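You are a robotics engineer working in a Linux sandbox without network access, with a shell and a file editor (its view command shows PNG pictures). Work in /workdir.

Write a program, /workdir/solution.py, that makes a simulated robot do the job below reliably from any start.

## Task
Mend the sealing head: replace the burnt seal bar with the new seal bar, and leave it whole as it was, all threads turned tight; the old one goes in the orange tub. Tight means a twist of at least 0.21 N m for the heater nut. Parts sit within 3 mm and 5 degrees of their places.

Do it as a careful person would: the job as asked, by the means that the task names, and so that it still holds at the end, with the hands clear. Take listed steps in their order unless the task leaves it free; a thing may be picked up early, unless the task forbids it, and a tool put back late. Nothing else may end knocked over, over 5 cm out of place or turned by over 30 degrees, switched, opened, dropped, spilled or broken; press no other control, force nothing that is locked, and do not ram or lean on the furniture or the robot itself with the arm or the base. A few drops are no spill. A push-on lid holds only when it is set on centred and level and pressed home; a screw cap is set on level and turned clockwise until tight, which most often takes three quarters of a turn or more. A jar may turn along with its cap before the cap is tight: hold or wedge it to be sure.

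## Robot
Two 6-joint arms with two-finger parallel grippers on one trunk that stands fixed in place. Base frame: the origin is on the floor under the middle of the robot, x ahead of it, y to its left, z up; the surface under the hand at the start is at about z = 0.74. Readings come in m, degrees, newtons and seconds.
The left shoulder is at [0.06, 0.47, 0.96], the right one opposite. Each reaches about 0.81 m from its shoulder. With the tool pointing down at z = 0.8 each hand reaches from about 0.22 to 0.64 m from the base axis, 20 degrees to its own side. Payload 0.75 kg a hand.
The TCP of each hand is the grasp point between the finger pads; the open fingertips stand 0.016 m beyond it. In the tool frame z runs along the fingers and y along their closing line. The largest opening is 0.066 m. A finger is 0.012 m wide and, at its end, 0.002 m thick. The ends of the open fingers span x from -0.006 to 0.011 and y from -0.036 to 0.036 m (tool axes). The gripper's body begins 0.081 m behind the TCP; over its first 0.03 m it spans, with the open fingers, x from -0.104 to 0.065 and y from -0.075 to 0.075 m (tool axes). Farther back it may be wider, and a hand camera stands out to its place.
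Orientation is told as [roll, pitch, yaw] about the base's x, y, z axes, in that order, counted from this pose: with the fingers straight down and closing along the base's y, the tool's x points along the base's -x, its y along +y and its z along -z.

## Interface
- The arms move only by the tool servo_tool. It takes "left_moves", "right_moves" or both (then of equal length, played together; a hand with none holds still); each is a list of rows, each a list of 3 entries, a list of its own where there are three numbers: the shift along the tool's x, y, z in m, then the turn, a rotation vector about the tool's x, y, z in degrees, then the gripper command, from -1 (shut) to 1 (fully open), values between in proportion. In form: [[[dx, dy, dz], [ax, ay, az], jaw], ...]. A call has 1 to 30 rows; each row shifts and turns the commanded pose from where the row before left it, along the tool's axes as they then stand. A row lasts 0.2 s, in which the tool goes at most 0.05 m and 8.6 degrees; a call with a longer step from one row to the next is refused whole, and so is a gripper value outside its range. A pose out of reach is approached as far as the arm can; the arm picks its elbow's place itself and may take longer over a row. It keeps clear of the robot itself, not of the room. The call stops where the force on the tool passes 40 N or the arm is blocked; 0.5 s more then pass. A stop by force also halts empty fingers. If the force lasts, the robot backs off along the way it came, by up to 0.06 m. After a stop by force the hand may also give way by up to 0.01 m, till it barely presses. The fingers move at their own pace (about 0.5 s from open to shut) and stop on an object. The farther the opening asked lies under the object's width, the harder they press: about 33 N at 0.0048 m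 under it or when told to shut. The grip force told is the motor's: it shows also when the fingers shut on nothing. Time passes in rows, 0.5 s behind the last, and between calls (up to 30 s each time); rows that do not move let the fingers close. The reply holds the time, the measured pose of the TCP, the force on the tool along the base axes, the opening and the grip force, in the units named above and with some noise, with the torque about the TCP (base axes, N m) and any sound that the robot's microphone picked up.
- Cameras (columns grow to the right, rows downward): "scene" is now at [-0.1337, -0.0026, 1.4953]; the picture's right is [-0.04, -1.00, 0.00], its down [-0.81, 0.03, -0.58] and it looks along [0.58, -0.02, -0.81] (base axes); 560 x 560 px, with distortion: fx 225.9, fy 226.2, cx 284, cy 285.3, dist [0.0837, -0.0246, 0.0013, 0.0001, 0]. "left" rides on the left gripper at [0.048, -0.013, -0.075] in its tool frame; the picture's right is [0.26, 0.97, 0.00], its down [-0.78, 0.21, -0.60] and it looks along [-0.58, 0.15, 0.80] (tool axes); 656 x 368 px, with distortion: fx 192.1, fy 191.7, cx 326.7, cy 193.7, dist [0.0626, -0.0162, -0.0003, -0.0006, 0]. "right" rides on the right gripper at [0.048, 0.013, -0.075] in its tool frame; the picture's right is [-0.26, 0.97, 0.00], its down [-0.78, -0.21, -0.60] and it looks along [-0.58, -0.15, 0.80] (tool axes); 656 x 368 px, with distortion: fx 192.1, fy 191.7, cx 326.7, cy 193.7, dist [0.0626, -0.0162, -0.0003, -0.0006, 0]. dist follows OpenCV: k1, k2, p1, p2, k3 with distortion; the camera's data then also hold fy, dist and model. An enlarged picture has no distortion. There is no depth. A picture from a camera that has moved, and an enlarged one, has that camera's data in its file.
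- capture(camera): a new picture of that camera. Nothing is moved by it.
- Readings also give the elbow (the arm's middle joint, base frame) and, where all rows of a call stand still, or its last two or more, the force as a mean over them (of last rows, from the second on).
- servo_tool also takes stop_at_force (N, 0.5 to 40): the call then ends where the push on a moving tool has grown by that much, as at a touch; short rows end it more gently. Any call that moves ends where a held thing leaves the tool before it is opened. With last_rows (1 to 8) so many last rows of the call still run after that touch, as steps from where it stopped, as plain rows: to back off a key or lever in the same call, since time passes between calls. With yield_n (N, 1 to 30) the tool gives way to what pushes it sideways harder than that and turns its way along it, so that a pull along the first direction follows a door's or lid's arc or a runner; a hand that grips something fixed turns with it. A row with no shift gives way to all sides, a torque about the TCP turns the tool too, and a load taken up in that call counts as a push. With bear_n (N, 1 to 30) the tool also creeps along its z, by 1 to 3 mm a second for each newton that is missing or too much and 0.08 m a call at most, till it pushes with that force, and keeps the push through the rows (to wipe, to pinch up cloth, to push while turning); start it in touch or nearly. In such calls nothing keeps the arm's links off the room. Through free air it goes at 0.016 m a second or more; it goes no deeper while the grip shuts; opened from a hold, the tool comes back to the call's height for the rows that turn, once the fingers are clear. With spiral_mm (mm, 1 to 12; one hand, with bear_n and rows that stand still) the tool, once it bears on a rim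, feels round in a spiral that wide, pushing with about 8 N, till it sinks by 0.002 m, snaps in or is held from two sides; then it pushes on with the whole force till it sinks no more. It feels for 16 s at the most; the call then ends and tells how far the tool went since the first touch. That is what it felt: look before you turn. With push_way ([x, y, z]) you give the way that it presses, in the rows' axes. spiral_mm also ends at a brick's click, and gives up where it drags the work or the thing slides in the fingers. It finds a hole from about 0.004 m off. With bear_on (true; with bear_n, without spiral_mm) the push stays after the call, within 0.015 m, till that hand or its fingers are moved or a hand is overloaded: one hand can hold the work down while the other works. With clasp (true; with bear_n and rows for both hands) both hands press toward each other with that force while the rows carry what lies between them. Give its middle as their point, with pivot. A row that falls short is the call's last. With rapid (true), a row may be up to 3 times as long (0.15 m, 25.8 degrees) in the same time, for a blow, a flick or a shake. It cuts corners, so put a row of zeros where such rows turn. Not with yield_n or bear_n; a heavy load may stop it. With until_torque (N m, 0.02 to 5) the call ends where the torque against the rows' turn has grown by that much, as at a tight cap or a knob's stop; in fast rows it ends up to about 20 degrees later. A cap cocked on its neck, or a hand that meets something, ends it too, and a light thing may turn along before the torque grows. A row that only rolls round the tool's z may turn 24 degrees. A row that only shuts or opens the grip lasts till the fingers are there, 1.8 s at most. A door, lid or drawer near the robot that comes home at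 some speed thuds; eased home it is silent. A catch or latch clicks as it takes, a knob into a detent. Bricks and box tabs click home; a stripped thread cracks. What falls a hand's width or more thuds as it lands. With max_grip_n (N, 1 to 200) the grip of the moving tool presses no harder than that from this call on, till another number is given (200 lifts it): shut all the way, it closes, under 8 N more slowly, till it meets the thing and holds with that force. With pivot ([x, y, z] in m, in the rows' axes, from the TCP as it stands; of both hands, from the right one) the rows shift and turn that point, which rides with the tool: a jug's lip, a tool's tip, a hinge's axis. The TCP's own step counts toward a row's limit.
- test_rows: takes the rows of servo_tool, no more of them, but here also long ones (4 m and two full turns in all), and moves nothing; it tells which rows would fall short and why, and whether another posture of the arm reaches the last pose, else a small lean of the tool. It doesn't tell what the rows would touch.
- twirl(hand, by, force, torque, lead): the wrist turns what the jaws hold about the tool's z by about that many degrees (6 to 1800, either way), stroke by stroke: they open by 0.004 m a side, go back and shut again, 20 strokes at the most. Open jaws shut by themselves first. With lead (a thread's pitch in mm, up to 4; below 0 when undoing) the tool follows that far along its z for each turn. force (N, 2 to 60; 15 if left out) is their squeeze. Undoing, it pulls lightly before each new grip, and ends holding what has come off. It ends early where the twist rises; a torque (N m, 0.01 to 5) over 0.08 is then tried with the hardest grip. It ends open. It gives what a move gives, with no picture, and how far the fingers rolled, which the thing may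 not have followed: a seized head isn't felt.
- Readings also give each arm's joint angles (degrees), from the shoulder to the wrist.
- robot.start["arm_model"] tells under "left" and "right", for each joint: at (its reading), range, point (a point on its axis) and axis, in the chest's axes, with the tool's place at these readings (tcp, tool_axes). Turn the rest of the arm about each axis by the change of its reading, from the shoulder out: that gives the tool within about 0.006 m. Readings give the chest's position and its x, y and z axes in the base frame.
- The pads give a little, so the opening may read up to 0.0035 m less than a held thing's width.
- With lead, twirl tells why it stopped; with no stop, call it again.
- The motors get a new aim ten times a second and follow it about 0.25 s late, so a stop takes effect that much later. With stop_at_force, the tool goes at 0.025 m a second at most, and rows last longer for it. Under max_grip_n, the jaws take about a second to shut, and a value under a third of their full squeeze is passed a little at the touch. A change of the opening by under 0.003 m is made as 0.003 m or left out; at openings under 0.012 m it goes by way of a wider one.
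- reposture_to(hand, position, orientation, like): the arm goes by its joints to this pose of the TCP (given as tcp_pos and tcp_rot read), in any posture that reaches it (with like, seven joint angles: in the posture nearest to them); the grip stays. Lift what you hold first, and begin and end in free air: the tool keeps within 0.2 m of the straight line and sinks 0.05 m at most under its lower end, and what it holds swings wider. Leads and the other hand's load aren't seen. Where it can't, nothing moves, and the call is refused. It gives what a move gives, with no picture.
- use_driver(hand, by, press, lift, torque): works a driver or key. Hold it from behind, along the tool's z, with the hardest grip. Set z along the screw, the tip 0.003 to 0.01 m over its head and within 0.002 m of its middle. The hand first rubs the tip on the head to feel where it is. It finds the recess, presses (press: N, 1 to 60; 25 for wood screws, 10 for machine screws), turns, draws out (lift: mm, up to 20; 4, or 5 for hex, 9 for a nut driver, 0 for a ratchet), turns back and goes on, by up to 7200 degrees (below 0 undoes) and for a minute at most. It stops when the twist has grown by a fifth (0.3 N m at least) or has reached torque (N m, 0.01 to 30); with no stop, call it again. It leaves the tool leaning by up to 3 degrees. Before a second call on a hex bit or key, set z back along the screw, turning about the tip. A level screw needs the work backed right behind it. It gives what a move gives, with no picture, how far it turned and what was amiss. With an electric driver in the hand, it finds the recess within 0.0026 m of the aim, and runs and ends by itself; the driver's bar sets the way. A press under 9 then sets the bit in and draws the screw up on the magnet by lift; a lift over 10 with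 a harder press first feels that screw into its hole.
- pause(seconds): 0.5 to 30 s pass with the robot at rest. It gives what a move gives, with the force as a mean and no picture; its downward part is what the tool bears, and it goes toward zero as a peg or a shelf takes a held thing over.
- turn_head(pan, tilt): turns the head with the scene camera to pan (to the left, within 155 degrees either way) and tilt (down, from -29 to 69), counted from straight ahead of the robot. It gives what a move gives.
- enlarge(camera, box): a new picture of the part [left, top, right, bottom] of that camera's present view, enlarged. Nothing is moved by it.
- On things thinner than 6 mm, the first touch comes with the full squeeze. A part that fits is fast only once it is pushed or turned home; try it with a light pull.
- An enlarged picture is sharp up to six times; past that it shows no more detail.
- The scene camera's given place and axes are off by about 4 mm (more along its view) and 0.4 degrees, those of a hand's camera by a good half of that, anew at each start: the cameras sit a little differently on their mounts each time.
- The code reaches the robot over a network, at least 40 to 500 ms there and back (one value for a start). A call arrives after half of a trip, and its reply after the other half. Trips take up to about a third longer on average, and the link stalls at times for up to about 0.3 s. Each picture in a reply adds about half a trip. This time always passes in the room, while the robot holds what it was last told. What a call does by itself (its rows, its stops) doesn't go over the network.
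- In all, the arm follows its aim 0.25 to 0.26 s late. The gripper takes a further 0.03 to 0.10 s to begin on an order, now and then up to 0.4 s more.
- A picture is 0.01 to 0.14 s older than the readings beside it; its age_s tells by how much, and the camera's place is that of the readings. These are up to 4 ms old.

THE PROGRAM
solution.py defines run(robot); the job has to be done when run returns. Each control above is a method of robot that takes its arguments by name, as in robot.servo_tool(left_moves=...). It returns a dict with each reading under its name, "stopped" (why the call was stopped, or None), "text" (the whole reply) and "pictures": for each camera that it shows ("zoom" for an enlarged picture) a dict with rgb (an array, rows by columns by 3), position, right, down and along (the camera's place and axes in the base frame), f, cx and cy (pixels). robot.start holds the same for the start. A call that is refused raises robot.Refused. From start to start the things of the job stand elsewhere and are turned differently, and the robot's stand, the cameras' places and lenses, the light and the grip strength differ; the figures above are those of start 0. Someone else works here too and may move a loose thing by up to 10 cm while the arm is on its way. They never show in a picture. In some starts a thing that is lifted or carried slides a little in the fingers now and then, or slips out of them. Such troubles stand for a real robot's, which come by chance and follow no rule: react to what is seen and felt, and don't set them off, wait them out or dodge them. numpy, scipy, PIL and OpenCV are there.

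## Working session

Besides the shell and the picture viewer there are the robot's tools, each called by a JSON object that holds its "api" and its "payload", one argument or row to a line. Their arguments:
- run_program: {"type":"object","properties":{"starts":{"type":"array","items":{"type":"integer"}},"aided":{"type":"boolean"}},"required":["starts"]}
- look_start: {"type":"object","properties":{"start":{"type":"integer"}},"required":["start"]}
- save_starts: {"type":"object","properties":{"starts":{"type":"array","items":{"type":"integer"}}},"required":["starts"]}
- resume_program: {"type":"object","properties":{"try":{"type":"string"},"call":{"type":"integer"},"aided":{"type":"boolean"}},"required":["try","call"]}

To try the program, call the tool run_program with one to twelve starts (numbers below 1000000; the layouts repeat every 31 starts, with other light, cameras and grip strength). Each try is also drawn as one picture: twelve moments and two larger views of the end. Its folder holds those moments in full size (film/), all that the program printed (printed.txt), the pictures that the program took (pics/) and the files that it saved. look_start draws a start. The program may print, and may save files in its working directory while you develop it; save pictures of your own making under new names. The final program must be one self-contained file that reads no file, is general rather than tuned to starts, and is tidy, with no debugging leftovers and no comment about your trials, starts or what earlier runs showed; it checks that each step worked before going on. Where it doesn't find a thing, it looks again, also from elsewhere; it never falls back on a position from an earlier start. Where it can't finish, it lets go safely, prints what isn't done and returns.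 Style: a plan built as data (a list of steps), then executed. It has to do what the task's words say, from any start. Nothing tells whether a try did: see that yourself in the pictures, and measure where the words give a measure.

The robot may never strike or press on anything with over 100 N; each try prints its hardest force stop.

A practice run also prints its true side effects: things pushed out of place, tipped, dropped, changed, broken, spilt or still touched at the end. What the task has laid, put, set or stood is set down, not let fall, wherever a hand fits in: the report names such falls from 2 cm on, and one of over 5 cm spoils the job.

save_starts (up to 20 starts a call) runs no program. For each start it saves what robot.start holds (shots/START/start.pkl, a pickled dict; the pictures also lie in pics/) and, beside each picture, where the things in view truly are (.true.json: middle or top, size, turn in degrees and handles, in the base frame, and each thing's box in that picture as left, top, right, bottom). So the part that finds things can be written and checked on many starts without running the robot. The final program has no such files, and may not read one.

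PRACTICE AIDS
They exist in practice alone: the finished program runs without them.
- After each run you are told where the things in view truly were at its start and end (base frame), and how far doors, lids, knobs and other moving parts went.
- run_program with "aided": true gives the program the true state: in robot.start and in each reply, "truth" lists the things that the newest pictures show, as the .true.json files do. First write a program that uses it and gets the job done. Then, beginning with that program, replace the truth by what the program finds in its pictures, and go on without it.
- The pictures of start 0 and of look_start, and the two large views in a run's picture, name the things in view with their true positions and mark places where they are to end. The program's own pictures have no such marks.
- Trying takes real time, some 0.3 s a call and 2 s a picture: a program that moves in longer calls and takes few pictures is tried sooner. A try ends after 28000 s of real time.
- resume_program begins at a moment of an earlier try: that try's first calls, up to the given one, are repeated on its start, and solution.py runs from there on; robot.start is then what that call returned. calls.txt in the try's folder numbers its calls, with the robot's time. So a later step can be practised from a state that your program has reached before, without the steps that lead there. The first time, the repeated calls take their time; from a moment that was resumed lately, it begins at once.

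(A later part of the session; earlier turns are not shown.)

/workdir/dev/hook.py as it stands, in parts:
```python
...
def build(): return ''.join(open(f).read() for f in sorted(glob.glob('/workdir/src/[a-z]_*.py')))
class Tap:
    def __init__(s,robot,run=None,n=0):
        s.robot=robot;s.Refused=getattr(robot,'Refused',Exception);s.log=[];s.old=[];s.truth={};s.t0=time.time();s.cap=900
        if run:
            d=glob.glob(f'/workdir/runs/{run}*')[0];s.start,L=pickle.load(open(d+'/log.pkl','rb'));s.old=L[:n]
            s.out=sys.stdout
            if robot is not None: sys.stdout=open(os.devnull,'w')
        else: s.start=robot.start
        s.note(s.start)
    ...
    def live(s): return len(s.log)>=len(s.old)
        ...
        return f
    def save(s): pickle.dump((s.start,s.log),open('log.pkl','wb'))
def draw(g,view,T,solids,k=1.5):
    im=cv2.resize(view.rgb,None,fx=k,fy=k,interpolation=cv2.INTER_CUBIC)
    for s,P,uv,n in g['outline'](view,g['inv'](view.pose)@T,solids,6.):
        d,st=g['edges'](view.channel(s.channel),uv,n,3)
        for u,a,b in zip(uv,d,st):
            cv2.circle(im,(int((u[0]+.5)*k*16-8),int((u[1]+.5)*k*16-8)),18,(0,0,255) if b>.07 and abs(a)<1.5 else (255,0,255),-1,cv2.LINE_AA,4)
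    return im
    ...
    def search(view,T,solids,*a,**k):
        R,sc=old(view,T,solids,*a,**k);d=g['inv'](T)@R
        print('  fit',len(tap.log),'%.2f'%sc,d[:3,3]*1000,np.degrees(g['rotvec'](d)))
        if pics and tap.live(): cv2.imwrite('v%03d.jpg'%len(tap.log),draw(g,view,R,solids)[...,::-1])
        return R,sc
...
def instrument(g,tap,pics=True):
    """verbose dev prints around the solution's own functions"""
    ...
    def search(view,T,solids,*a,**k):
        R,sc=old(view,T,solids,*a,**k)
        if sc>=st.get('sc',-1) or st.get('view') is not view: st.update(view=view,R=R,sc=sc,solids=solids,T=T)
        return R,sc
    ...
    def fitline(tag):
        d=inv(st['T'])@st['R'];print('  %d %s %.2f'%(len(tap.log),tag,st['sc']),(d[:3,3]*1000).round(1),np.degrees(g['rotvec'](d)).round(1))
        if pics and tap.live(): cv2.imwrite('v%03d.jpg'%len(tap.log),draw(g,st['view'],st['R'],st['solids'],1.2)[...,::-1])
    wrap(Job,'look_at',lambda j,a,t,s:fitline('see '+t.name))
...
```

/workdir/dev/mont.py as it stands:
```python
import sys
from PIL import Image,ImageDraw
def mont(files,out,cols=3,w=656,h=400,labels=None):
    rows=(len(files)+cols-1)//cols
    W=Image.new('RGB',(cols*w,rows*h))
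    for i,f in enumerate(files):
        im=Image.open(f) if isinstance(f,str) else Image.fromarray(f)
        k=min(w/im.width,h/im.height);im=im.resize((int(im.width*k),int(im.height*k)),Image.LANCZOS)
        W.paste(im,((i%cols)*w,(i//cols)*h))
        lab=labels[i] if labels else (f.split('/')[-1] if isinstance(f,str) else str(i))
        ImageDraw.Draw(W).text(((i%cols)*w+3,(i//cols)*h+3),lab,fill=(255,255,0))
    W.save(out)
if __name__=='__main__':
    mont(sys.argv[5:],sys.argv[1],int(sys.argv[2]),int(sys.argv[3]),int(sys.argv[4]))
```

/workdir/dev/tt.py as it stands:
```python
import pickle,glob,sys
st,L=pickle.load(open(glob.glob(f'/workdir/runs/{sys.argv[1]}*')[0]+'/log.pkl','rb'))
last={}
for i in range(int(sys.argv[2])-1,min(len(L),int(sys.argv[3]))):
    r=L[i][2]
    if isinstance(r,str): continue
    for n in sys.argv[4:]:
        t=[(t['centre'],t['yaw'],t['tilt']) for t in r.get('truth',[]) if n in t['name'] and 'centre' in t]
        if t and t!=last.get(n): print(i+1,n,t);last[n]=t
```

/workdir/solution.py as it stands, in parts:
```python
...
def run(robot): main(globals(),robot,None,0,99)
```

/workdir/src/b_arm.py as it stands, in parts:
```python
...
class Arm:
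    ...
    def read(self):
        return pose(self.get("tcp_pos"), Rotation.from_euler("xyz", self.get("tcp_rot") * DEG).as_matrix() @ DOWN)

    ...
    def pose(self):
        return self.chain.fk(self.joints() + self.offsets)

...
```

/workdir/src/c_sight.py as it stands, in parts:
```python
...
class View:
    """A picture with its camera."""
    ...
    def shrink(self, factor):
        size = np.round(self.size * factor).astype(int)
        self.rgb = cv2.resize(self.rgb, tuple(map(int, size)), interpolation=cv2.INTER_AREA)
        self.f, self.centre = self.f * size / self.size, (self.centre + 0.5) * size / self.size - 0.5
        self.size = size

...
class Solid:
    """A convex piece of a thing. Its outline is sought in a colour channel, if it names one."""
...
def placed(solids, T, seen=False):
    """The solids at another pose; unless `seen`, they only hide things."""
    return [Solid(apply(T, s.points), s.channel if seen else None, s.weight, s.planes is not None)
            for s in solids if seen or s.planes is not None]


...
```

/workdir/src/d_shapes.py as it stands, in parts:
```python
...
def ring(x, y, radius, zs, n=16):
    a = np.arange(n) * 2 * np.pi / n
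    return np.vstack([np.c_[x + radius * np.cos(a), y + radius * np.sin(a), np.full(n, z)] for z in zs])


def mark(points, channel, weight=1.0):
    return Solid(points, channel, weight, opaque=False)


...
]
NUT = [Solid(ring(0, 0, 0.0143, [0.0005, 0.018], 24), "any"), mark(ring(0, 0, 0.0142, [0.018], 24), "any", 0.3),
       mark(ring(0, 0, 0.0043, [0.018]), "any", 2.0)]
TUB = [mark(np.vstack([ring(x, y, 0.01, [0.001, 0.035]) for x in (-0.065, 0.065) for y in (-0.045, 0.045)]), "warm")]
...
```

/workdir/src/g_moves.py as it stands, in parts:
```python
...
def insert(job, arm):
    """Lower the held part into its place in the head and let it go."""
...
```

```bash
cd /workdir && sed -n '40,400p' runs/022_start0/printed.txt | cut -c1-150 | grep -v "roll" | head -190
```

```text
  73 l mv [404.  30. 861.] e [-0.2 -1.   1.2 -0.3 -0.2 -0.1] F [ 2. -2. -4.] w 0.0383
  75 l mv [386.  34. 857.] e [ 0.9 -1.3  1.7 -0.1 -0.   0.1] F [  7. -11.  -1.] w 0.0383
  76 see head 0.49 [-6.1 10.4 -0.5] [-0.   0.4 -7.4]
  77 seat left nut rise 7.0 0.43 [0.1 0.2 0.4] [ 0.  -0.1 -0. ]
take off the left nut
 [step 4 call 77 t 165.1]
  78 l mv [400.  27. 893.] e [-1.   1.1 -4.   0.   0.   0.3] F [-8. 11. -1.] w 0.0383
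  79 see head 0.75 [ 0.1 -0.5  0.8] [ 0.4  0.  -0. ]
  80 l mv [400.  27. 860.] e [ 1.3 -0.9  0.3  0.   0.   0. ] F [ 0. -1.  3.] w 0.0383
  81 see head 0.76 [-0.2  0.1 -0.8] [ 0.2 -0.   0.1]
  82 l mv [399.  29. 829.] e [ 0.8  0.2 -0.4  0.1  0.1 -0.1] F [ 1. -1.  2.] w 0.0383
  82 l st [399.  29. 829.] e [ 0.8  0.2 -0.4  0.1  0.1 -0.1] F [ 1. -1.  2.] w 0.0383
  84 l mv [400.  29. 855.] e [-0.1  0.4 -0.1  0.   0.1  0.1] F [-0. -1. -6.] w 0.0284
  85 load 0.56 [ 2.2 -0.6 -2.9] [-0. -0.  0.]
      held [ 1.2 -0.6 17.3] tilt 0.0
  86 l mv [411. 193. 854.] e [-0.2 -0.4 -1.2 -0.3 -0.1 -0.2] F [ 6. -6. -3.] w 0.0284
  87 l mv! [414. 193. 760.] e [ 2.3 -0.9  6.5 -0.5 -0.5  0.3] F [-7.  5. 13.] w 0.0284
  90 l mv [413. 191. 796.] e [ 0.  -1.6  1.1 -0.2  0.1 -0.3] F [-0.  0. -5.] w 0.0383
  91 see left nut 0.61 [-0.6 -1.5  0.8] [ 1.2 -0.2  0.4]
undo the right nut
 [step 5 call 91 t 189.5]
  92 l mv [413. 193. 871.] e [ 0.4  0.6  1.1  0.2 -0.1  0.4] F [ 1.  0. -5.] w 0.0383
  93 l mv [277. 437. 948.] e [-2.6 -3.4 -2.2 -0.3 -0.1 -0.3] F [ 6. -1. -1.] w 0.0383
  97 r mv [316. -45. 892.] e [ 0.2 -4.5 -0.4 -0.5 -0.4  0.1] F [-4. -8. -1.] w 0.038
  98 see head 0.78 [ 0.4  1.7 -2.3] [ 1.3  0.4 -3.1]
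  99 r mv [313. -38. 855.] e [ 2.1 -0.1  0.2 -0.2 -0.   0.1] F [1. 2. 4.] w 0.038
  100 see head 0.79 [-0.7  1.  -0.2] [ 0.2  0.6 -0.2]
  101 r mv [310. -39. 825.] e [ 0.5  0.6  0.6 -0.1  0.2  0.1] F [1. 2. 3.] w 0.038
  101 r st [310. -39. 825.] e [ 0.5  0.6  0.6 -0.1  0.2  0.1] F [1. 2. 3.] w 0.038
  116 r mv [313. -38. 828.] e [ 1.3  1.8  1.6  0.5 -0.4 -0.8] F [2. 3. 2.] w 0.0383
  133 r mv [309. -43. 830.] e [-1.  -1.2  1.  -0.   0.1 -0.8] F [0. 2. 3.] w 0.0383
  138 r mv [310. -43. 862.] e [ 1.1  0.7  4.   0.1 -0.2  0. ] F [ 0. -0. -5.] w 0.0383
  139 r mv [309. -42. 854.] e [-0.3 -2.1 -0.6 -0.1 -0.  -0.3] F [1. 3. 2.] w 0.0383
  140 see head 0.82 [ 0.3  1.  -0. ] [-0.   0.1  0.5]
  141 seat right nut rise 7.0 0.49 [-0.2  0.4  2.2] [ 0.  0. -0.]
take off the right nut
 [step 6 call 141 t 307.2]
  142 r mv [310. -40. 902.] e [-0.2  0.9  2.5  0.3 -0.2 -0.3] F [-0. -1. -4.] w 0.0383
  143 see head 0.82 [ 1.  -1.  -0.2] [-0.1  0.1  0.2]
  144 r mv [311. -41. 866.] e [ 2.4  0.6  4.6  0.1 -0.1 -0.2] F [1. 2. 2.] w 0.0383
  145 see head 0.84 [-0.8  0.5  0. ] [ 0.  -0.1 -0.2]
  146 r mv [309. -42. 831.] e [-0.6 -0.5 -0.1  0.2 -0.1  0.2] F [1. 2. 3.] w 0.0383
  146 r st [309. -42. 831.] e [-0.6 -0.5 -0.1  0.2 -0.1  0.2] F [1. 2. 3.] w 0.0383
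  148 r mv [308. -43. 854.] e [-2.6 -0.3 -2.  -0.3 -0.1  0.2] F [ 0. -1. -5.] w 0.0281
  149 load 0.40 [-1.1  0.9  0.2] [-0.  0. -0.]
      held [-1.5  0.9 20.8] tilt 0.0
  150 r mv [ 320. -198.  854.] e [-0.   0.1  0.1  0.1  0.  -0.1] F [ 5.  7. -2.] w 0.0281
  151 r mv! [ 321. -198.  762.] e [ 1.5 -0.4  5.3 -0.   0.1 -0.3] F [-3. -4. 19.] w 0.0281
  154 r mv [ 322. -197.  798.] e [0.4 1.3 0.4 0.1 0.1 0.2] F [-1. -1. -5.] w 0.0383
  155 see right nut 0.73 [-0.2 -0.7  0.6] [ 0.7  2.7 -0.2]
lift off the heater block
 [step 7 call 155 t 331.4]
  156 r mv [ 322. -196.  872.] e [ 0.5  0.6  1.8  0.1 -0.  -0.2] F [-0. -1. -5.] w 0.0383
  157 r mv [ 278. -437.  949.] e [-1.7  3.  -0.6  0.3  0.   0.3] F [6. 1. 1.] w 0.0383
  161 r mv [354. -11. 888.] e [ 1.9 -3.8 -2.5 -0.2  0.3 -0.3] F [ -7. -10.  -2.] w 0.0383
  162 see head 0.77 [ 1.4 -1.9  1.1] [-0.1 -0.4  0.2]
  163 r mv [352.  -5. 841.] e [ 0.2  0.6  0.9 -0.  -0.1  0.2] F [2. 1. 3.] w 0.0383
  164 see head 0.73 [-0.3  0.8 -0.3] [-0.2 -0.3 -0.2]
  165 r mv [356.  -7. 803.] e [ 2.5 -1.3 -0.3 -0.  -0.2 -0.1] F [1. 2. 2.] w 0.0383
  167 r st [354.  -6. 802.] e [-0.1  0.1 -0.6 -0.2 -0.1  0.2] F [ -6. -10.   0.] w 0.0383
  169 r mv [354.  -6. 850.] e [-0.7 -0.5 -5.7 -0.5  0.1  0.1] F [ 1. -0. -6.] w 0.0294
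  170 r mv [354.  -6. 853.] e [-0.5  0.1 -2.3 -0.5  0.1  0.1] F [ 0. -1. -6.] w 0.0294
  171 load 0.68 [-0.8  1.2 -0.9] [0.  0.3 0.1]
      held [-0.2  1.2 19.6] tilt 0.3
  172 r mv [ 287. -185.  854.] e [ 2.2 -0.6  1.  -0.1 -0.   0.1] F [ 5.  6. -4.] w 0.0294
  173 r mv! [ 285. -184.  760.] e [ 0.2  0.4  4.6  0.  -0.2 -0.1] F [-1. -3. 14.] w 0.0294
  176 r mv [ 286. -182.  798.] e [ 0.8  2.2  2.3  0.3 -0.1 -0. ] F [ 0. -0. -4.] w 0.0396
  177 see heater block 0.59 [0.5 0.4 2.9] [2.4 0.3 0. ]
put the burnt bar in the tub
 [step 8 call 177 t 371.9]
  178 r mv [ 287. -183.  871.] e [ 1.4 -0.4  0.6  0.3  0.   0.2] F [-0. -0. -4.] w 0.0396
  179 r mv [ 281. -440.  949.] e [ 1.  -0.2 -1.   0.5  0.   0.3] F [ 0. -0. -5.] w 0.0396
  183 r mv [351.  -5. 890.] e [-2.5  0.5 -0.  -0.1  0.3 -0.2] F [ -6. -11.  -0.] w 0.0337
  184 see head 0.75 [ 0.4 -0.8  0.3] [-0.2 -0.   0.2]
  185 r mv [353.  -5. 840.] e [-1.3  1.   0.  -0.2 -0.1 -0.2] F [1. 3. 3.] w 0.0337
  186 see head 0.75 [-0.7  0.7  0.6] [ 0.   0.2 -0.1]
  187 r mv [353.  -5. 785.] e [-1.4  1.9 -0.5 -0.2 -0.1 -0.3] F [2. 3. 3.] w 0.0337
  192 r st [353.  -7. 786.] e [-0.5 -0.5  0.4 -0.5  0.7 -0. ] F [-3. -5.  1.] w 0.0337
  194 r mv [354.  -7. 857.] e [-1.7  0.1 -3.1 -0.3  0.3  0.2] F [-0.  0. -6.] w 0.0234
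  195 load 0.72 [-2.1  1.1 -1.2] [-0.  -1.   0.1]
      held [-2.7  1.1 24. ] tilt 1.0
  196 r mv [ 478. -188.  856.] e [-0.7  1.8 -1.3  0.3  0.1 -0.1] F [ 6.  4. -5.] w 0.0234
  197 see tub 0.88 [ 2.  11.5 -1.2] [-0.5 -0.4 -1.1]
  198 r mv [ 467. -194.  856.] e [ 0.3 -0.4  0.5  0.3  0.1  0.2] F [10.  6. -3.] w 0.0234
  199 r mv! [ 467. -193.  769.] e [-0.3  0.7  6.   0.3 -0.  -0.1] F [ 1. -1. 11.] w 0.0234
  202 r mv [ 466. -192.  807.] e [ 0.1 -0.3  3.2  0.2 -0.2 -0.1] F [-1. -0. -4.] w 0.0337
  203 see burnt bar 0.72 [ 0.7  0.6 -1.9] [-0.3  2.7  0.6]
lay in the new bar
 [step 9 call 203 t 419.6]
  204 r mv [ 466. -192.  871.] e [ 0.6  0.3  1.   0.1  0.1 -0.1] F [-0. -0. -5.] w 0.0337
  205 r mv [ 281. -438.  949.] e [ 0.6  1.9 -0.6  0.5 -0.2 -0.1] F [ 6.  2. -1.] w 0.0337
  208 locate new bar 1.14 [389. 342. 740.]
  209 l mv [388. 343. 848.] e [-1.2  0.6 -0.5 -0.1  0.3  0.5] F [-5.  2.  2.] w 0.0432
  210 see new bar 0.76 [10.4 10.   9.7] [-0.6 -3.5  0.9]
  211 l mv [377. 334. 804.] e [-0.6  0.8  0.4 -0.2  0.2  0.2] F [1. 0. 2.] w 0.0432
  212 see new bar 0.81 [-0.1 -0.7 -0.4] [-1.7 -2.4  0.2]
  213 l mv [378. 332. 774.] e [-1.  -2.   0.2  0.   0.1  0.1] F [ 1. -1.  4.] w 0.0432
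  217 l st [379. 333. 773.] e [ 0.1 -0.5 -0.7 -0.1  0.4 -0. ] F [ 2. -0.  3.] w 0.0432
  219 l mv [377. 335. 801.] e [-1.5  1.7 -2.2  0.1  0.5  0.1] F [ 0. -1. -7.] w 0.0234
  220 load 0.79 [-2.2 -1.3  1.6] [ 0.  -0.3  0. ]
      held [-2.3 -1.3 24.8] tilt 0.3
  221 l mv [359.  -6. 814.] e [ 2.8  0.9 -2.5  0.3 -0.1  0.5] F [-7. 11. -2.] w 0.0234
  222 see head 0.80 [-3.7  1.9  0.2] [-0.4 -0.4  1.6]
  223 l mv [367.  -7. 804.] e [ 4.  -1.   3.4 -0.5 -0.1  0.2] F [-0. -0.  0.] w 0.0234
  224 load 0.87 [-0.2  0.7  0.9] [-0.   1.2  0. ]
      held [-2.  -0.5 25.7] tilt 0.9
  225 see head 0.81 [ 0.4 -0.1  0.1] [-0.1 -0.3 -0.2]
  231 l st [362.  -5. 799.] e [-1.3  0.3 -0.2  0.3  0.2 -0.2] F [ 1. -2. -5.] w 0.0234
  232 l mv! [363.  -5. 789.] e [-0.4  0.4  5.3  0.2 -0.  -0.4] F [-2.  3. 10.] w 0.0234
  235 l mv [362.  -3. 817.] e [-0.9  0.6  1.   0.   0.1 -0.1] F [ 0. -0. -4.] w 0.0337
  236 see head 0.72 [-0.1  0.4 -0. ] [ 0.1 -0.   0. ]
  237 seat new bar rise 0.0 0.75 [-0.8 -0.  -0.5] [ 0.7 -0.8 -0.5]
set the heater block back
 [step 10 call 237 t 474.2]
  238 l mv [363.  -4. 869.] e [-0.3 -0.7 -0.9  0.  -0.  -0.1] F [ 1. -2. -4.] w 0.0337
  239 l mv [279. 438. 948.] e [-1.  -1.8 -2.  -0.2 -0.2 -0.5] F [ 7. -1. -0.] w 0.0337
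  242 locate heater block 1.11 [ 284. -184.  743.]
  243 r mv [ 287. -185.  852.] e [ 2.4 -1.1  2.7  0.1 -0.5  0.2] F [-4. -6.  0.] w 0.0495
  244 see heater block 0.58 [ 1.9 -0.5  0.1] [ 2.  -2.5 -0.3]
  245 r mv [ 283. -185.  796.] e [-0.2  0.4  1.   0.  -0.1  0. ] F [1. 1. 3.] w 0.0495
  246 see heater block 0.57 [ 0.3  0.6 -2.1] [ 2.  -1.3  0. ]
  247 r mv [ 282. -187.  763.] e [-1.1 -1.2  0.3  0.1 -0.  -0.2] F [1. 1. 3.] w 0.0495
  249 r st [ 284. -186.  762.] e [ 0.5 -0.4 -0.2  0.2  0.2 -0.4] F [-4. -4.  2.] w 0.0495
  251 r mv [ 285. -188.  852.] e [ 0.1 -1.8 -3.3 -0.5 -0.1 -0.3] F [ 0. -1. -8.] w 0.0294
  252 load 0.62 [-0.5  0.5  0.8] [ 0.   0.7 -0.2]
      held [-0.7  0.5 21.5] tilt 0.7
  253 r mv [360. -11. 849.] e [-1.  -3.2 -3.6 -0.5  0.3 -0.3] F [ -6. -10.  -2.] w 0.0294
  254 see head 0.73 [ 6.3 -4.9 -1.8] [ 0.3  0.  -1.4]
  255 r mv [353.  -6. 844.] e [ 1.2  0.4 -0.2 -0.2  0.2 -0.1] F [ 8. 12. -4.] w 0.0294
  256 load 0.76 [-0.5  0.8  0.7] [ 0.  -0.3 -0.1]
      held [-1.3  1.3 22.2] tilt 0.4
  257 see head 0.93 [-0.1  0.3  0.7] [ 0.4 -0.3  0.1]
  259 r st [352.  -6. 843.] e [-0.4 -0.2  0.2  0.3 -0.3  0.1] F [ 4.  5. -5.] w 0.0294
  260 r mv! [352.  -7. 823.] e [-0.2 -1.  -4.2 -0.3 -0.   0. ] F [-3. -5.  1.] w 0.0294
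  261 r mv! [353.  -6. 805.] e [ 0.1 -0.3  4.1 -0.1 -0.2 -0. ] F [-1. -3. 11.] w 0.0294
  264 r mv [353.  -4. 838.] e [ 0.9  1.3  1.4  0.1 -0.2  0. ] F [ 1. -0. -5.] w 0.0396
  265 see head 0.81 [-0.1  0.1  0.5] [-0.6  0.4  0. ]
  266 seat heater block rise 0.0 0.78 [ 0.2  0.3 -0.4] [ 0.2 -0.3 -0.1]
set the right nut on its stud
 [step 11 call 266 t 525.7]
  267 r mv [353.  -6. 871.] e [ 0.4  0.2  0.9  0.3 -0.2 -0. ] F [-0. -1. -4.] w 0.0396
  268 r mv [ 282. -440.  948.] e [ 1.7  0.4 -2.1  0.2  0.1  0.2] F [6. 2. 0.] w 0.0396
  271 locate right nut 1.02 [ 321. -196.  742.]
  272 r mv [ 321. -194.  849.] e [-0.1  1.9  0.1  0.1 -0.3 -0.4] F [-4. -5.  1.] w 0.0485
  273 see right nut 0.62 [-4.2  5.9  2.9] [ 0.3 -0.5  1.2]
  274 r mv [ 328. -197.  795.] e [-0.1 -0.6 -1.5 -0.3  0.2  0.1] F [0. 1. 4.] w 0.0485
  275 see right nut 0.75 [ 0.   0.6 -0.3] [-0.5  0.6 -0. ]
  276 r mv [ 328. -198.  767.] e [-0.8 -1.   0.3 -0.1  0.2  0.1] F [2. 2. 2.] w 0.0485
  277 r st [ 328. -197.  766.] e [ 0.1 -0.2 -0.6  0.3 -0.1  0.1] F [2. 1. 3.] w 0.0485
  279 r mv [ 328. -199.  858.] e [ 0.2 -0.7  1.7  0.1 -0.2 -0.2] F [-2. -0. -6.] w 0.0281
  280 load 0.59 [-0.9  1.2  1.6] [-0.   0.2 -0. ]
      held [-1.4  1.2 22.5] tilt 0.2
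  281 r mv [310. -45. 858.] e [-1.3 -2.1 -0.  -0.4  0.2 -0.3] F [-5. -8. -1.] w 0.0281
  282 see head 0.86 [-0.8  0.7 -0.6] [-0.1  0.5 -0.2]
  283 r mv [309. -46. 845.] e [-1.5 -0.7 -0.8 -0.4 -0.1  0.2] F [1. 2. 2.] w 0.0281
  284 load 0.58 [ 1.   0.  -0.1] [-0.  -0.2 -0. ]
      held [-0.6  1.2 22.4] tilt 0.0
  285 see head 0.79 [-0.3  0.1 -0.2] [-0.1  0.2 -0. ]
  291 r st [312. -46. 843.] e [ 1.  -0.6 -0.5  0.2 -0.5  0.3] F [ 4.  3. 10.] w 0.0281
  292 r mv! [310. -45. 834.] e [-0.7  0.2  6.9  0.4 -0.6  0.1] F [-3. -9. 12.] w 0.0281
Traceback (most recent call last):
  File "solution.py", line 5, in run
    def run(robot): main(globals(),robot,None,0,99)
                    ~~~~^^^^^^^^^^^^^^^^^^^^^^^^^^^
  File "/workdir/dev/hook.py", line 116, in main
    try: g['run0'](tap)
         ~~~~~~~~~^^^^^
  File "<string>", line 1209, in run
  File "/workdir/dev/hook.py", line 111, in f
    action(job,*a)
    ~~~~~~^^^^^^^^
  File "<string>", line 1168, in put_on
  File "<string>", line 1014, in insert
<run_path>.Trouble: the right nut does not go home
```

View /workdir/runs/022_start0/film.png

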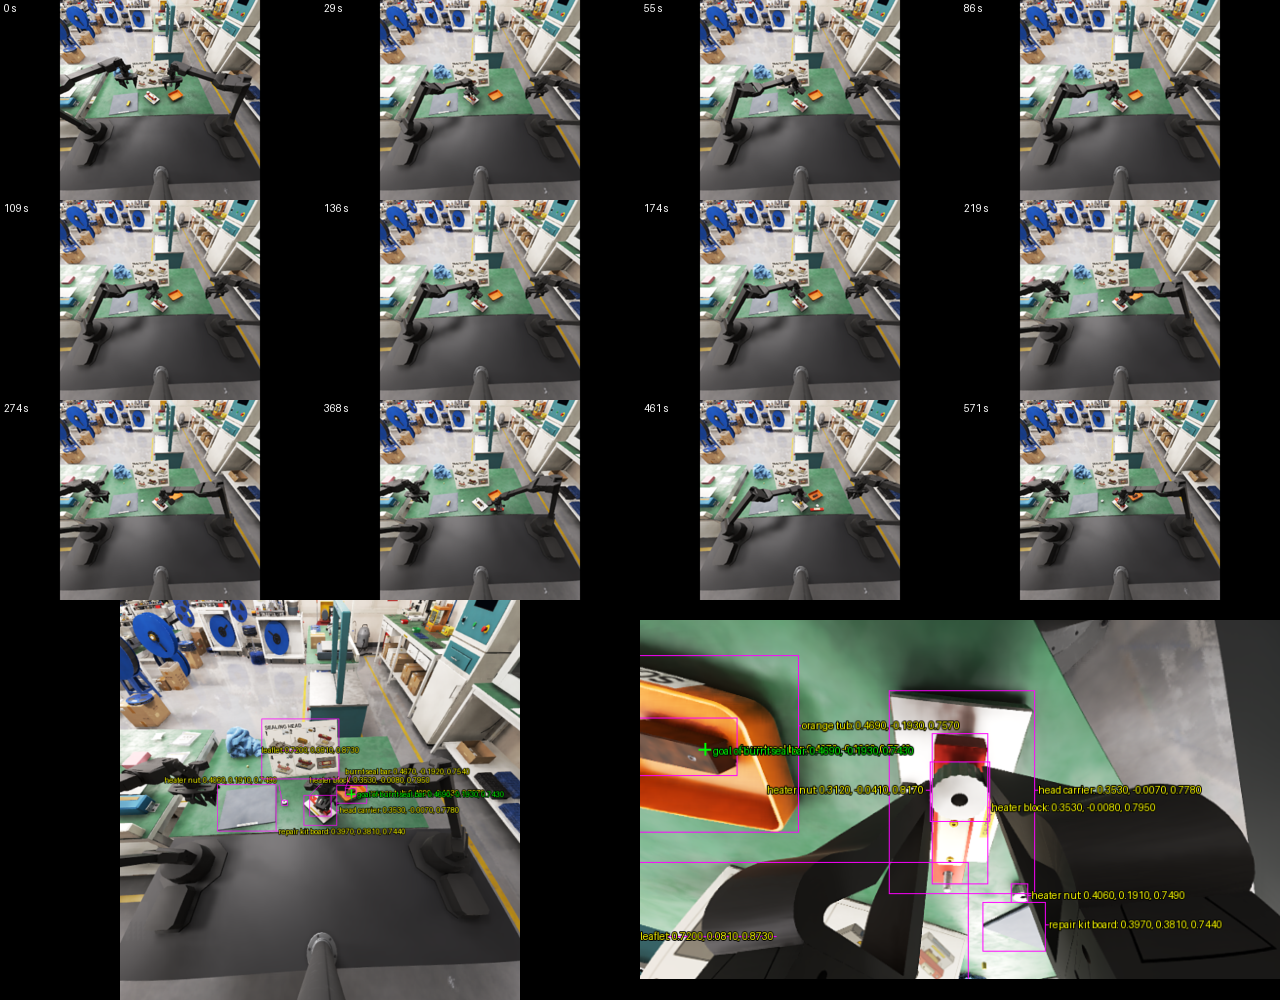

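```bash
cd /workdir && cat > dev/vw.py <<'E'
"""pictures of a run with the poses that the run used (from views.pkl)"""
import sys;sys.path.insert(0,'/workdir/dev')
from hook import *
exec(build())
me=sys.modules[__name__].__dict__
def load(run):
    d=glob.glob(f'/workdir/runs/{run}*')[0];return pickle.load(open(d+'/log.pkl','rb'))[1],pickle.load(open(d+'/views.pkl','rb'))
def view_of(L,V,n,fin=None):
    v=View(L[n-1][2]['pictures']['zoom']);e=V[n];v.pose=e['cam'];v.shrink(e['size'][0]/v.size[0] if fin is None else fin);return v
def pic(name,*items,k=3):
    ims=[draw(me,v,T,s,k)[...,::-1] for v,T,s in items]
    h=max(i.shape[0] for i in ims)
    cv2.imwrite(name,np.hstack([np.pad(i,((0,h-i.shape[0]),(0,4),(0,0))) for i in ims]))
E
python3 - <<'E'
p='/workdir/dev/hook.py';s=open(p).read()
s=s.replace("""        if pics and tap.live(): cv2.imwrite('v%03d.jpg'%len(tap.log),draw(g,st""","""        tap.views[len(tap.log)]=dict(tag=tag,cam=st['view'].pose,size=st['view'].size,T=st['T'],R=st['R'],sc=st['sc'],solids=[(s.points,s.channel,s.weight,s.planes is not None) for s in st['solids']])
        if pics and tap.live(): cv2.imwrite('v%03d.jpg'%len(tap.log),draw(g,st""")
s=s.replace("s.t0=time.time();s.cap=900","s.t0=time.time();s.cap=900;s.views={}")
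s=s.replace("""def save(s): pickle.dump((s.start,s.log),open('log.pkl','wb'))""","""def save(s): pickle.dump((s.start,s.log),open('log.pkl','wb'));pickle.dump(s.views,open('views.pkl','wb'))""")
open(p,'w').write(s)
E
cat > /tmp/t.py <<'E'
import sys;sys.path.insert(0,'/workdir/dev')
from hook import *
exec(build())
tap=Tap(None,'022',292);tap.live=lambda:False;tap.cap=291
instrument(globals(),tap,False)
sys.stdout=open(os.devnull,'w');tap.out=sys.stdout
try: run(tap)
except BaseException as e: print(repr(e),len(tap.log),file=sys.stderr)
pickle.dump(tap.views,open('/workdir/runs/022_start0/views.pkl','wb'))
E
python3 /tmp/t.py; cat > /tmp/t2.py <<'E'
import sys;sys.path.insert(0,'/workdir/dev')
from vw import *
L,V=load('022')
out=[]
for n,z in((77,.807),(141,.807),(91,.74),(155,.74),(273,.74),(275,.74)):
    v=view_of(L,V,n);R=V[n]['R'];res=[]
    for N in([Solid(ring(0,0,.0143,[.0005,.018],24),'any')],[mark(ring(0,0,.0142,[.018],24),'any')],[mark(ring(0,0,.0043,[.018]),'any',3)]):
        T,sc=fit(v,R,N,[.02,.02,.02,.002,.002,.002],(3,3,3));res+=[(T[2,3]-z)*1000,sc]
    print(n,'dist %.0f'%(1000*(v.pose[2,3]-z-.018)),'all %.1f'%((R[2,3]-z)*1000),np.array(res))
    out.append((v,R,NUT))
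for n in(85,149,280,284):
    v=view_of(L,V,n);S=[Solid(p,c,w,o) for p,c,w,o in V[n]['solids']];out.append((v,V[n]['R'],S))
pic('/tmp/a.png',out[1],out[2],out[5],k=1.6);pic('/tmp/b.png',*out[6:],k=1.6)
E
python3 /tmp/t2.py; python3 dev/mont.py /tmp/c.png 1 1600 420 /tmp/a.png /tmp/b.png
```

```text
77 dist 108 all 0.4 [0.1  0.4  4.58 0.26 0.39 0.84]
141 dist 101 all 2.2 [ 2.46  0.43  6.04  0.82 -3.43  0.75]
91 dist 115 all 3.3 [ 5.05  0.58  5.94  0.83 -3.21  1.  ]
155 dist 113 all 1.9 [ 1.89  0.61  5.56  0.93 -2.79  0.92]
273 dist 163 all 4.8 [ 6.69  0.5   9.    0.89 -7.45  0.92]
275 dist 109 all 4.5 [ 4.31  0.58  5.6   0.93 -2.5   1.  ]Trouble('the right nut does not go home') 292
```

View /tmp/c.png

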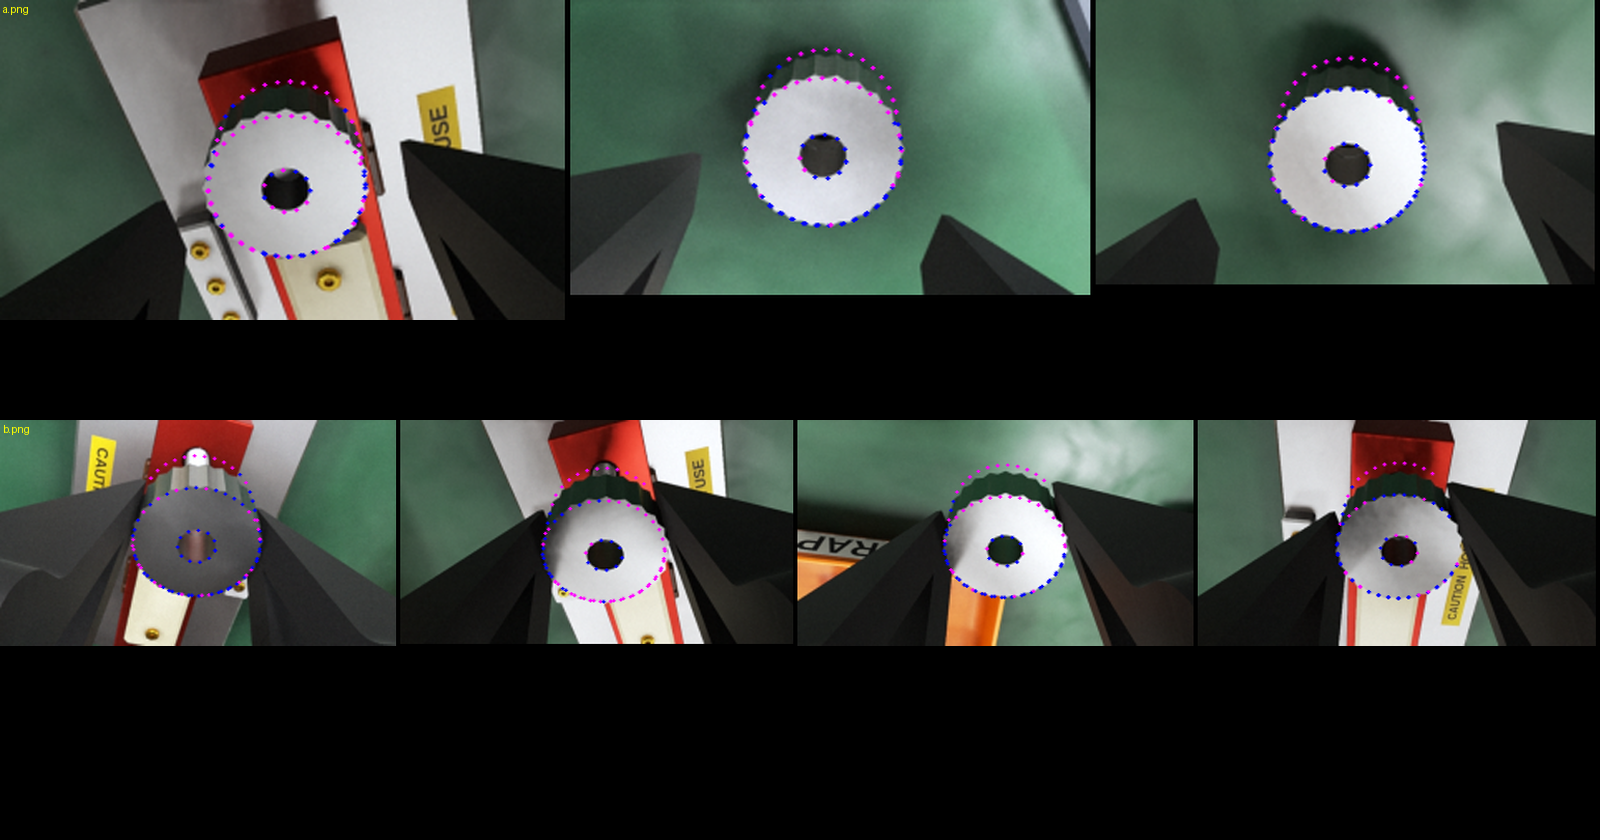

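```bash
cd /workdir && python3 - <<'E'
p='src/d_shapes.py';s=open(p).read()
s=s.replace('''NUT = [Solid(ring(0, 0, 0.0143, [0.0005, 0.018], 24), "any"), mark(ring(0, 0, 0.0142, [0.018], 24), "any", 0.3),
       mark(ring(0, 0, 0.0043, [0.018]), "any", 2.0)]''','''NUT = [Solid(ring(0, 0, 0.0149, [0.001, 0.018], 24), "any", 0.5), mark(ring(0, 0, 0.0149, [0.018], 24), "any"),
       mark(ring(0, 0, 0.0042, [0.018]), "any", 2.0)]''')
open(p,'w').write(s)
E
cat > /tmp/t2.py <<'E'
import sys;sys.path.insert(0,'/workdir/dev')
from vw import *
L,V=load('022')
out=[]
for n,z in((77,.807),(141,.807),(91,.74),(155,.74),(273,.74),(275,.74)):
    v=view_of(L,V,n);R=V[n]['R']
    T,sc=search(v,R,NUT,[.02,.02,.02,.002,.002,.002],.05)
    print(n,'%.1f %.2f'%((T[2,3]-z)*1000,sc),T[:2,3]*1000);out.append((v,T,NUT))
for n in(85,149,280,284):
    v=view_of(L,V,n);e=V[n];S=[Solid(p,c,w,o) for p,c,w,o in e['solids']];c=S[0].points.mean(0);held=pose((c[0],c[1],c[2]+.00925),DOWN)
    S=placed(NUT,held,True)+S[3:]
    T,sc=search(v,e['T'],S,[0.006, 0.002, 0.006, 0.4 * DEG,2*DEG, 0.4 * DEG],.08)
    print(n,'%.2f'%sc,(inv(e['T'])@T@held)[:3,3]*1000);out.append((v,T,S))
pic('/tmp/a.png',out[1],out[2],out[5],k=1.6);pic('/tmp/b.png',*out[6:],k=1.6)
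E
python3 /tmp/t2.py; python3 dev/tt.py 022 279 292 nut; grep -n "roll" runs/022_start0/printed.txt | cut -c1-120
```

```text
77 1.2 0.46 [401.07  26.93]
141 1.3 0.73 [310.24 -41.6 ]
91 0.4 0.79 [411.93 191.63]
155 0.3 0.87 [ 321.48 -195.64]
273 1.2 0.69 [ 328.71 -196.41]
275 0.5 0.77 [ 329.8  -195.97]
85 0.59 [-0.51 -0.09 20.15]
149 0.63 [-2.03  1.18 21.53]
280 0.84 [-2.62  1.02 24.69]
284 0.72 [-2.51  0.74 25.33]
279 nut [([0.406, 0.191, 0.749], -95.0, 0), ([0.329, -0.198, 0.841], -23.0, 0)]
280 nut [([0.406, 0.191, 0.749], -95.0, 0), ([0.33, -0.197, 0.841], -23.0, 0)]
281 nut [([0.406, 0.191, 0.749], -95.0, 0), ([0.31, -0.043, 0.841], -15.0, 1)]
282 nut [([0.406, 0.191, 0.749], -95.0, 0), ([0.311, -0.043, 0.841], -15.0, 1)]
283 nut [([0.406, 0.191, 0.749], -95.0, 0), ([0.311, -0.042, 0.827], -15.0, 0)]
286 nut [([0.406, 0.191, 0.749], -95.0, 0), ([0.312, -0.04, 0.825], -15.0, 1)]
287 nut [([0.406, 0.191, 0.749], -95.0, 0), ([0.312, -0.041, 0.824], -15.0, 1)]
288 nut [([0.406, 0.191, 0.749], -95.0, 0), ([0.315, -0.041, 0.827], -15.0, 1)]
289 nut [([0.406, 0.191, 0.749], -95.0, 0), ([0.314, -0.042, 0.825], -16.0, 1)]
291 nut [([0.406, 0.191, 0.749], -95.0, 0), ([0.314, -0.041, 0.825], -15.0, 1)]
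292 nut [([0.406, 0.191, 0.749], -95.0, 0), ([0.312, -0.041, 0.817], -15.0, 6)]
27:  36 l roll [388.   36.6 826.6] q6 164 F [-1.  2. -2.] Tz -0.09 w 0.0281 
29:  41 l roll [388.3  35.7 826.8] q6 164 F [ 5. -6.  4.] Tz -0.01 w 0.0284 
31:  46 l roll [386.1  40.2 825.2] q6 164 F [-4.  5.  2.] Tz -0.07 w 0.0281 
32:  50 l roll [386.6  39.3 828.9] q6 164 F [-0. -1.  2.] Tz -0.06 w 0.0281 
34:  55 l roll [387.1  37.5 832.9] q6 164 F [-2.  3. -3.] Tz -0.04 w 0.0284 
36:  60 l roll [389.   35.  831.2] q6 164 F [ 2. -2. -8.] Tz -0.06 w 0.0284 
38:  65 l roll [396.8  28.4 836.5] q6 164 F [ 8. -8. -3.] Tz -0.05 w 0.0257 
40:  70 l roll [403.7  30.3 834.3] q6 164 F [1. 1. 1.] Tz 0.0 w 0.0284 
70:  105 r roll [311.  -40.  825.7] q6 164 F [ 2.  2. -5.] Tz 0.01 w 0.0284 
71:  109 r roll [310.9 -40.2 826.7] q6 164 F [1. 1. 0.] Tz 0.0 w 0.0284 
72:  113 r roll [310.9 -40.4 827.9] q6 164 F [ 1.  4. -1.] Tz 0.0 w 0.0281 
74:  118 r roll [312.2 -38.9 828.5] q6 165 F [-0. -1. -8.] Tz -0.02 w 0.0277 
75:  122 r roll [312.  -39.9 829.1] q6 164 F [  0.   2. -12.] Tz -0.03 w 0.0281 
76:  126 r roll [311.8 -40.7 829.4] q6 164 F [ 2.  6. -2.] Tz -0.02 w 0.0284 
77:  130 r roll [310.9 -41.3 831.6] q6 164 F [ 2.  4. -1.] Tz -0.03 w 0.0284 
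79:  135 r roll [308.7 -43.8 832.3] q6 165 F [ 1.  2. -2.] Tz -0.01 w 0.0284 
```

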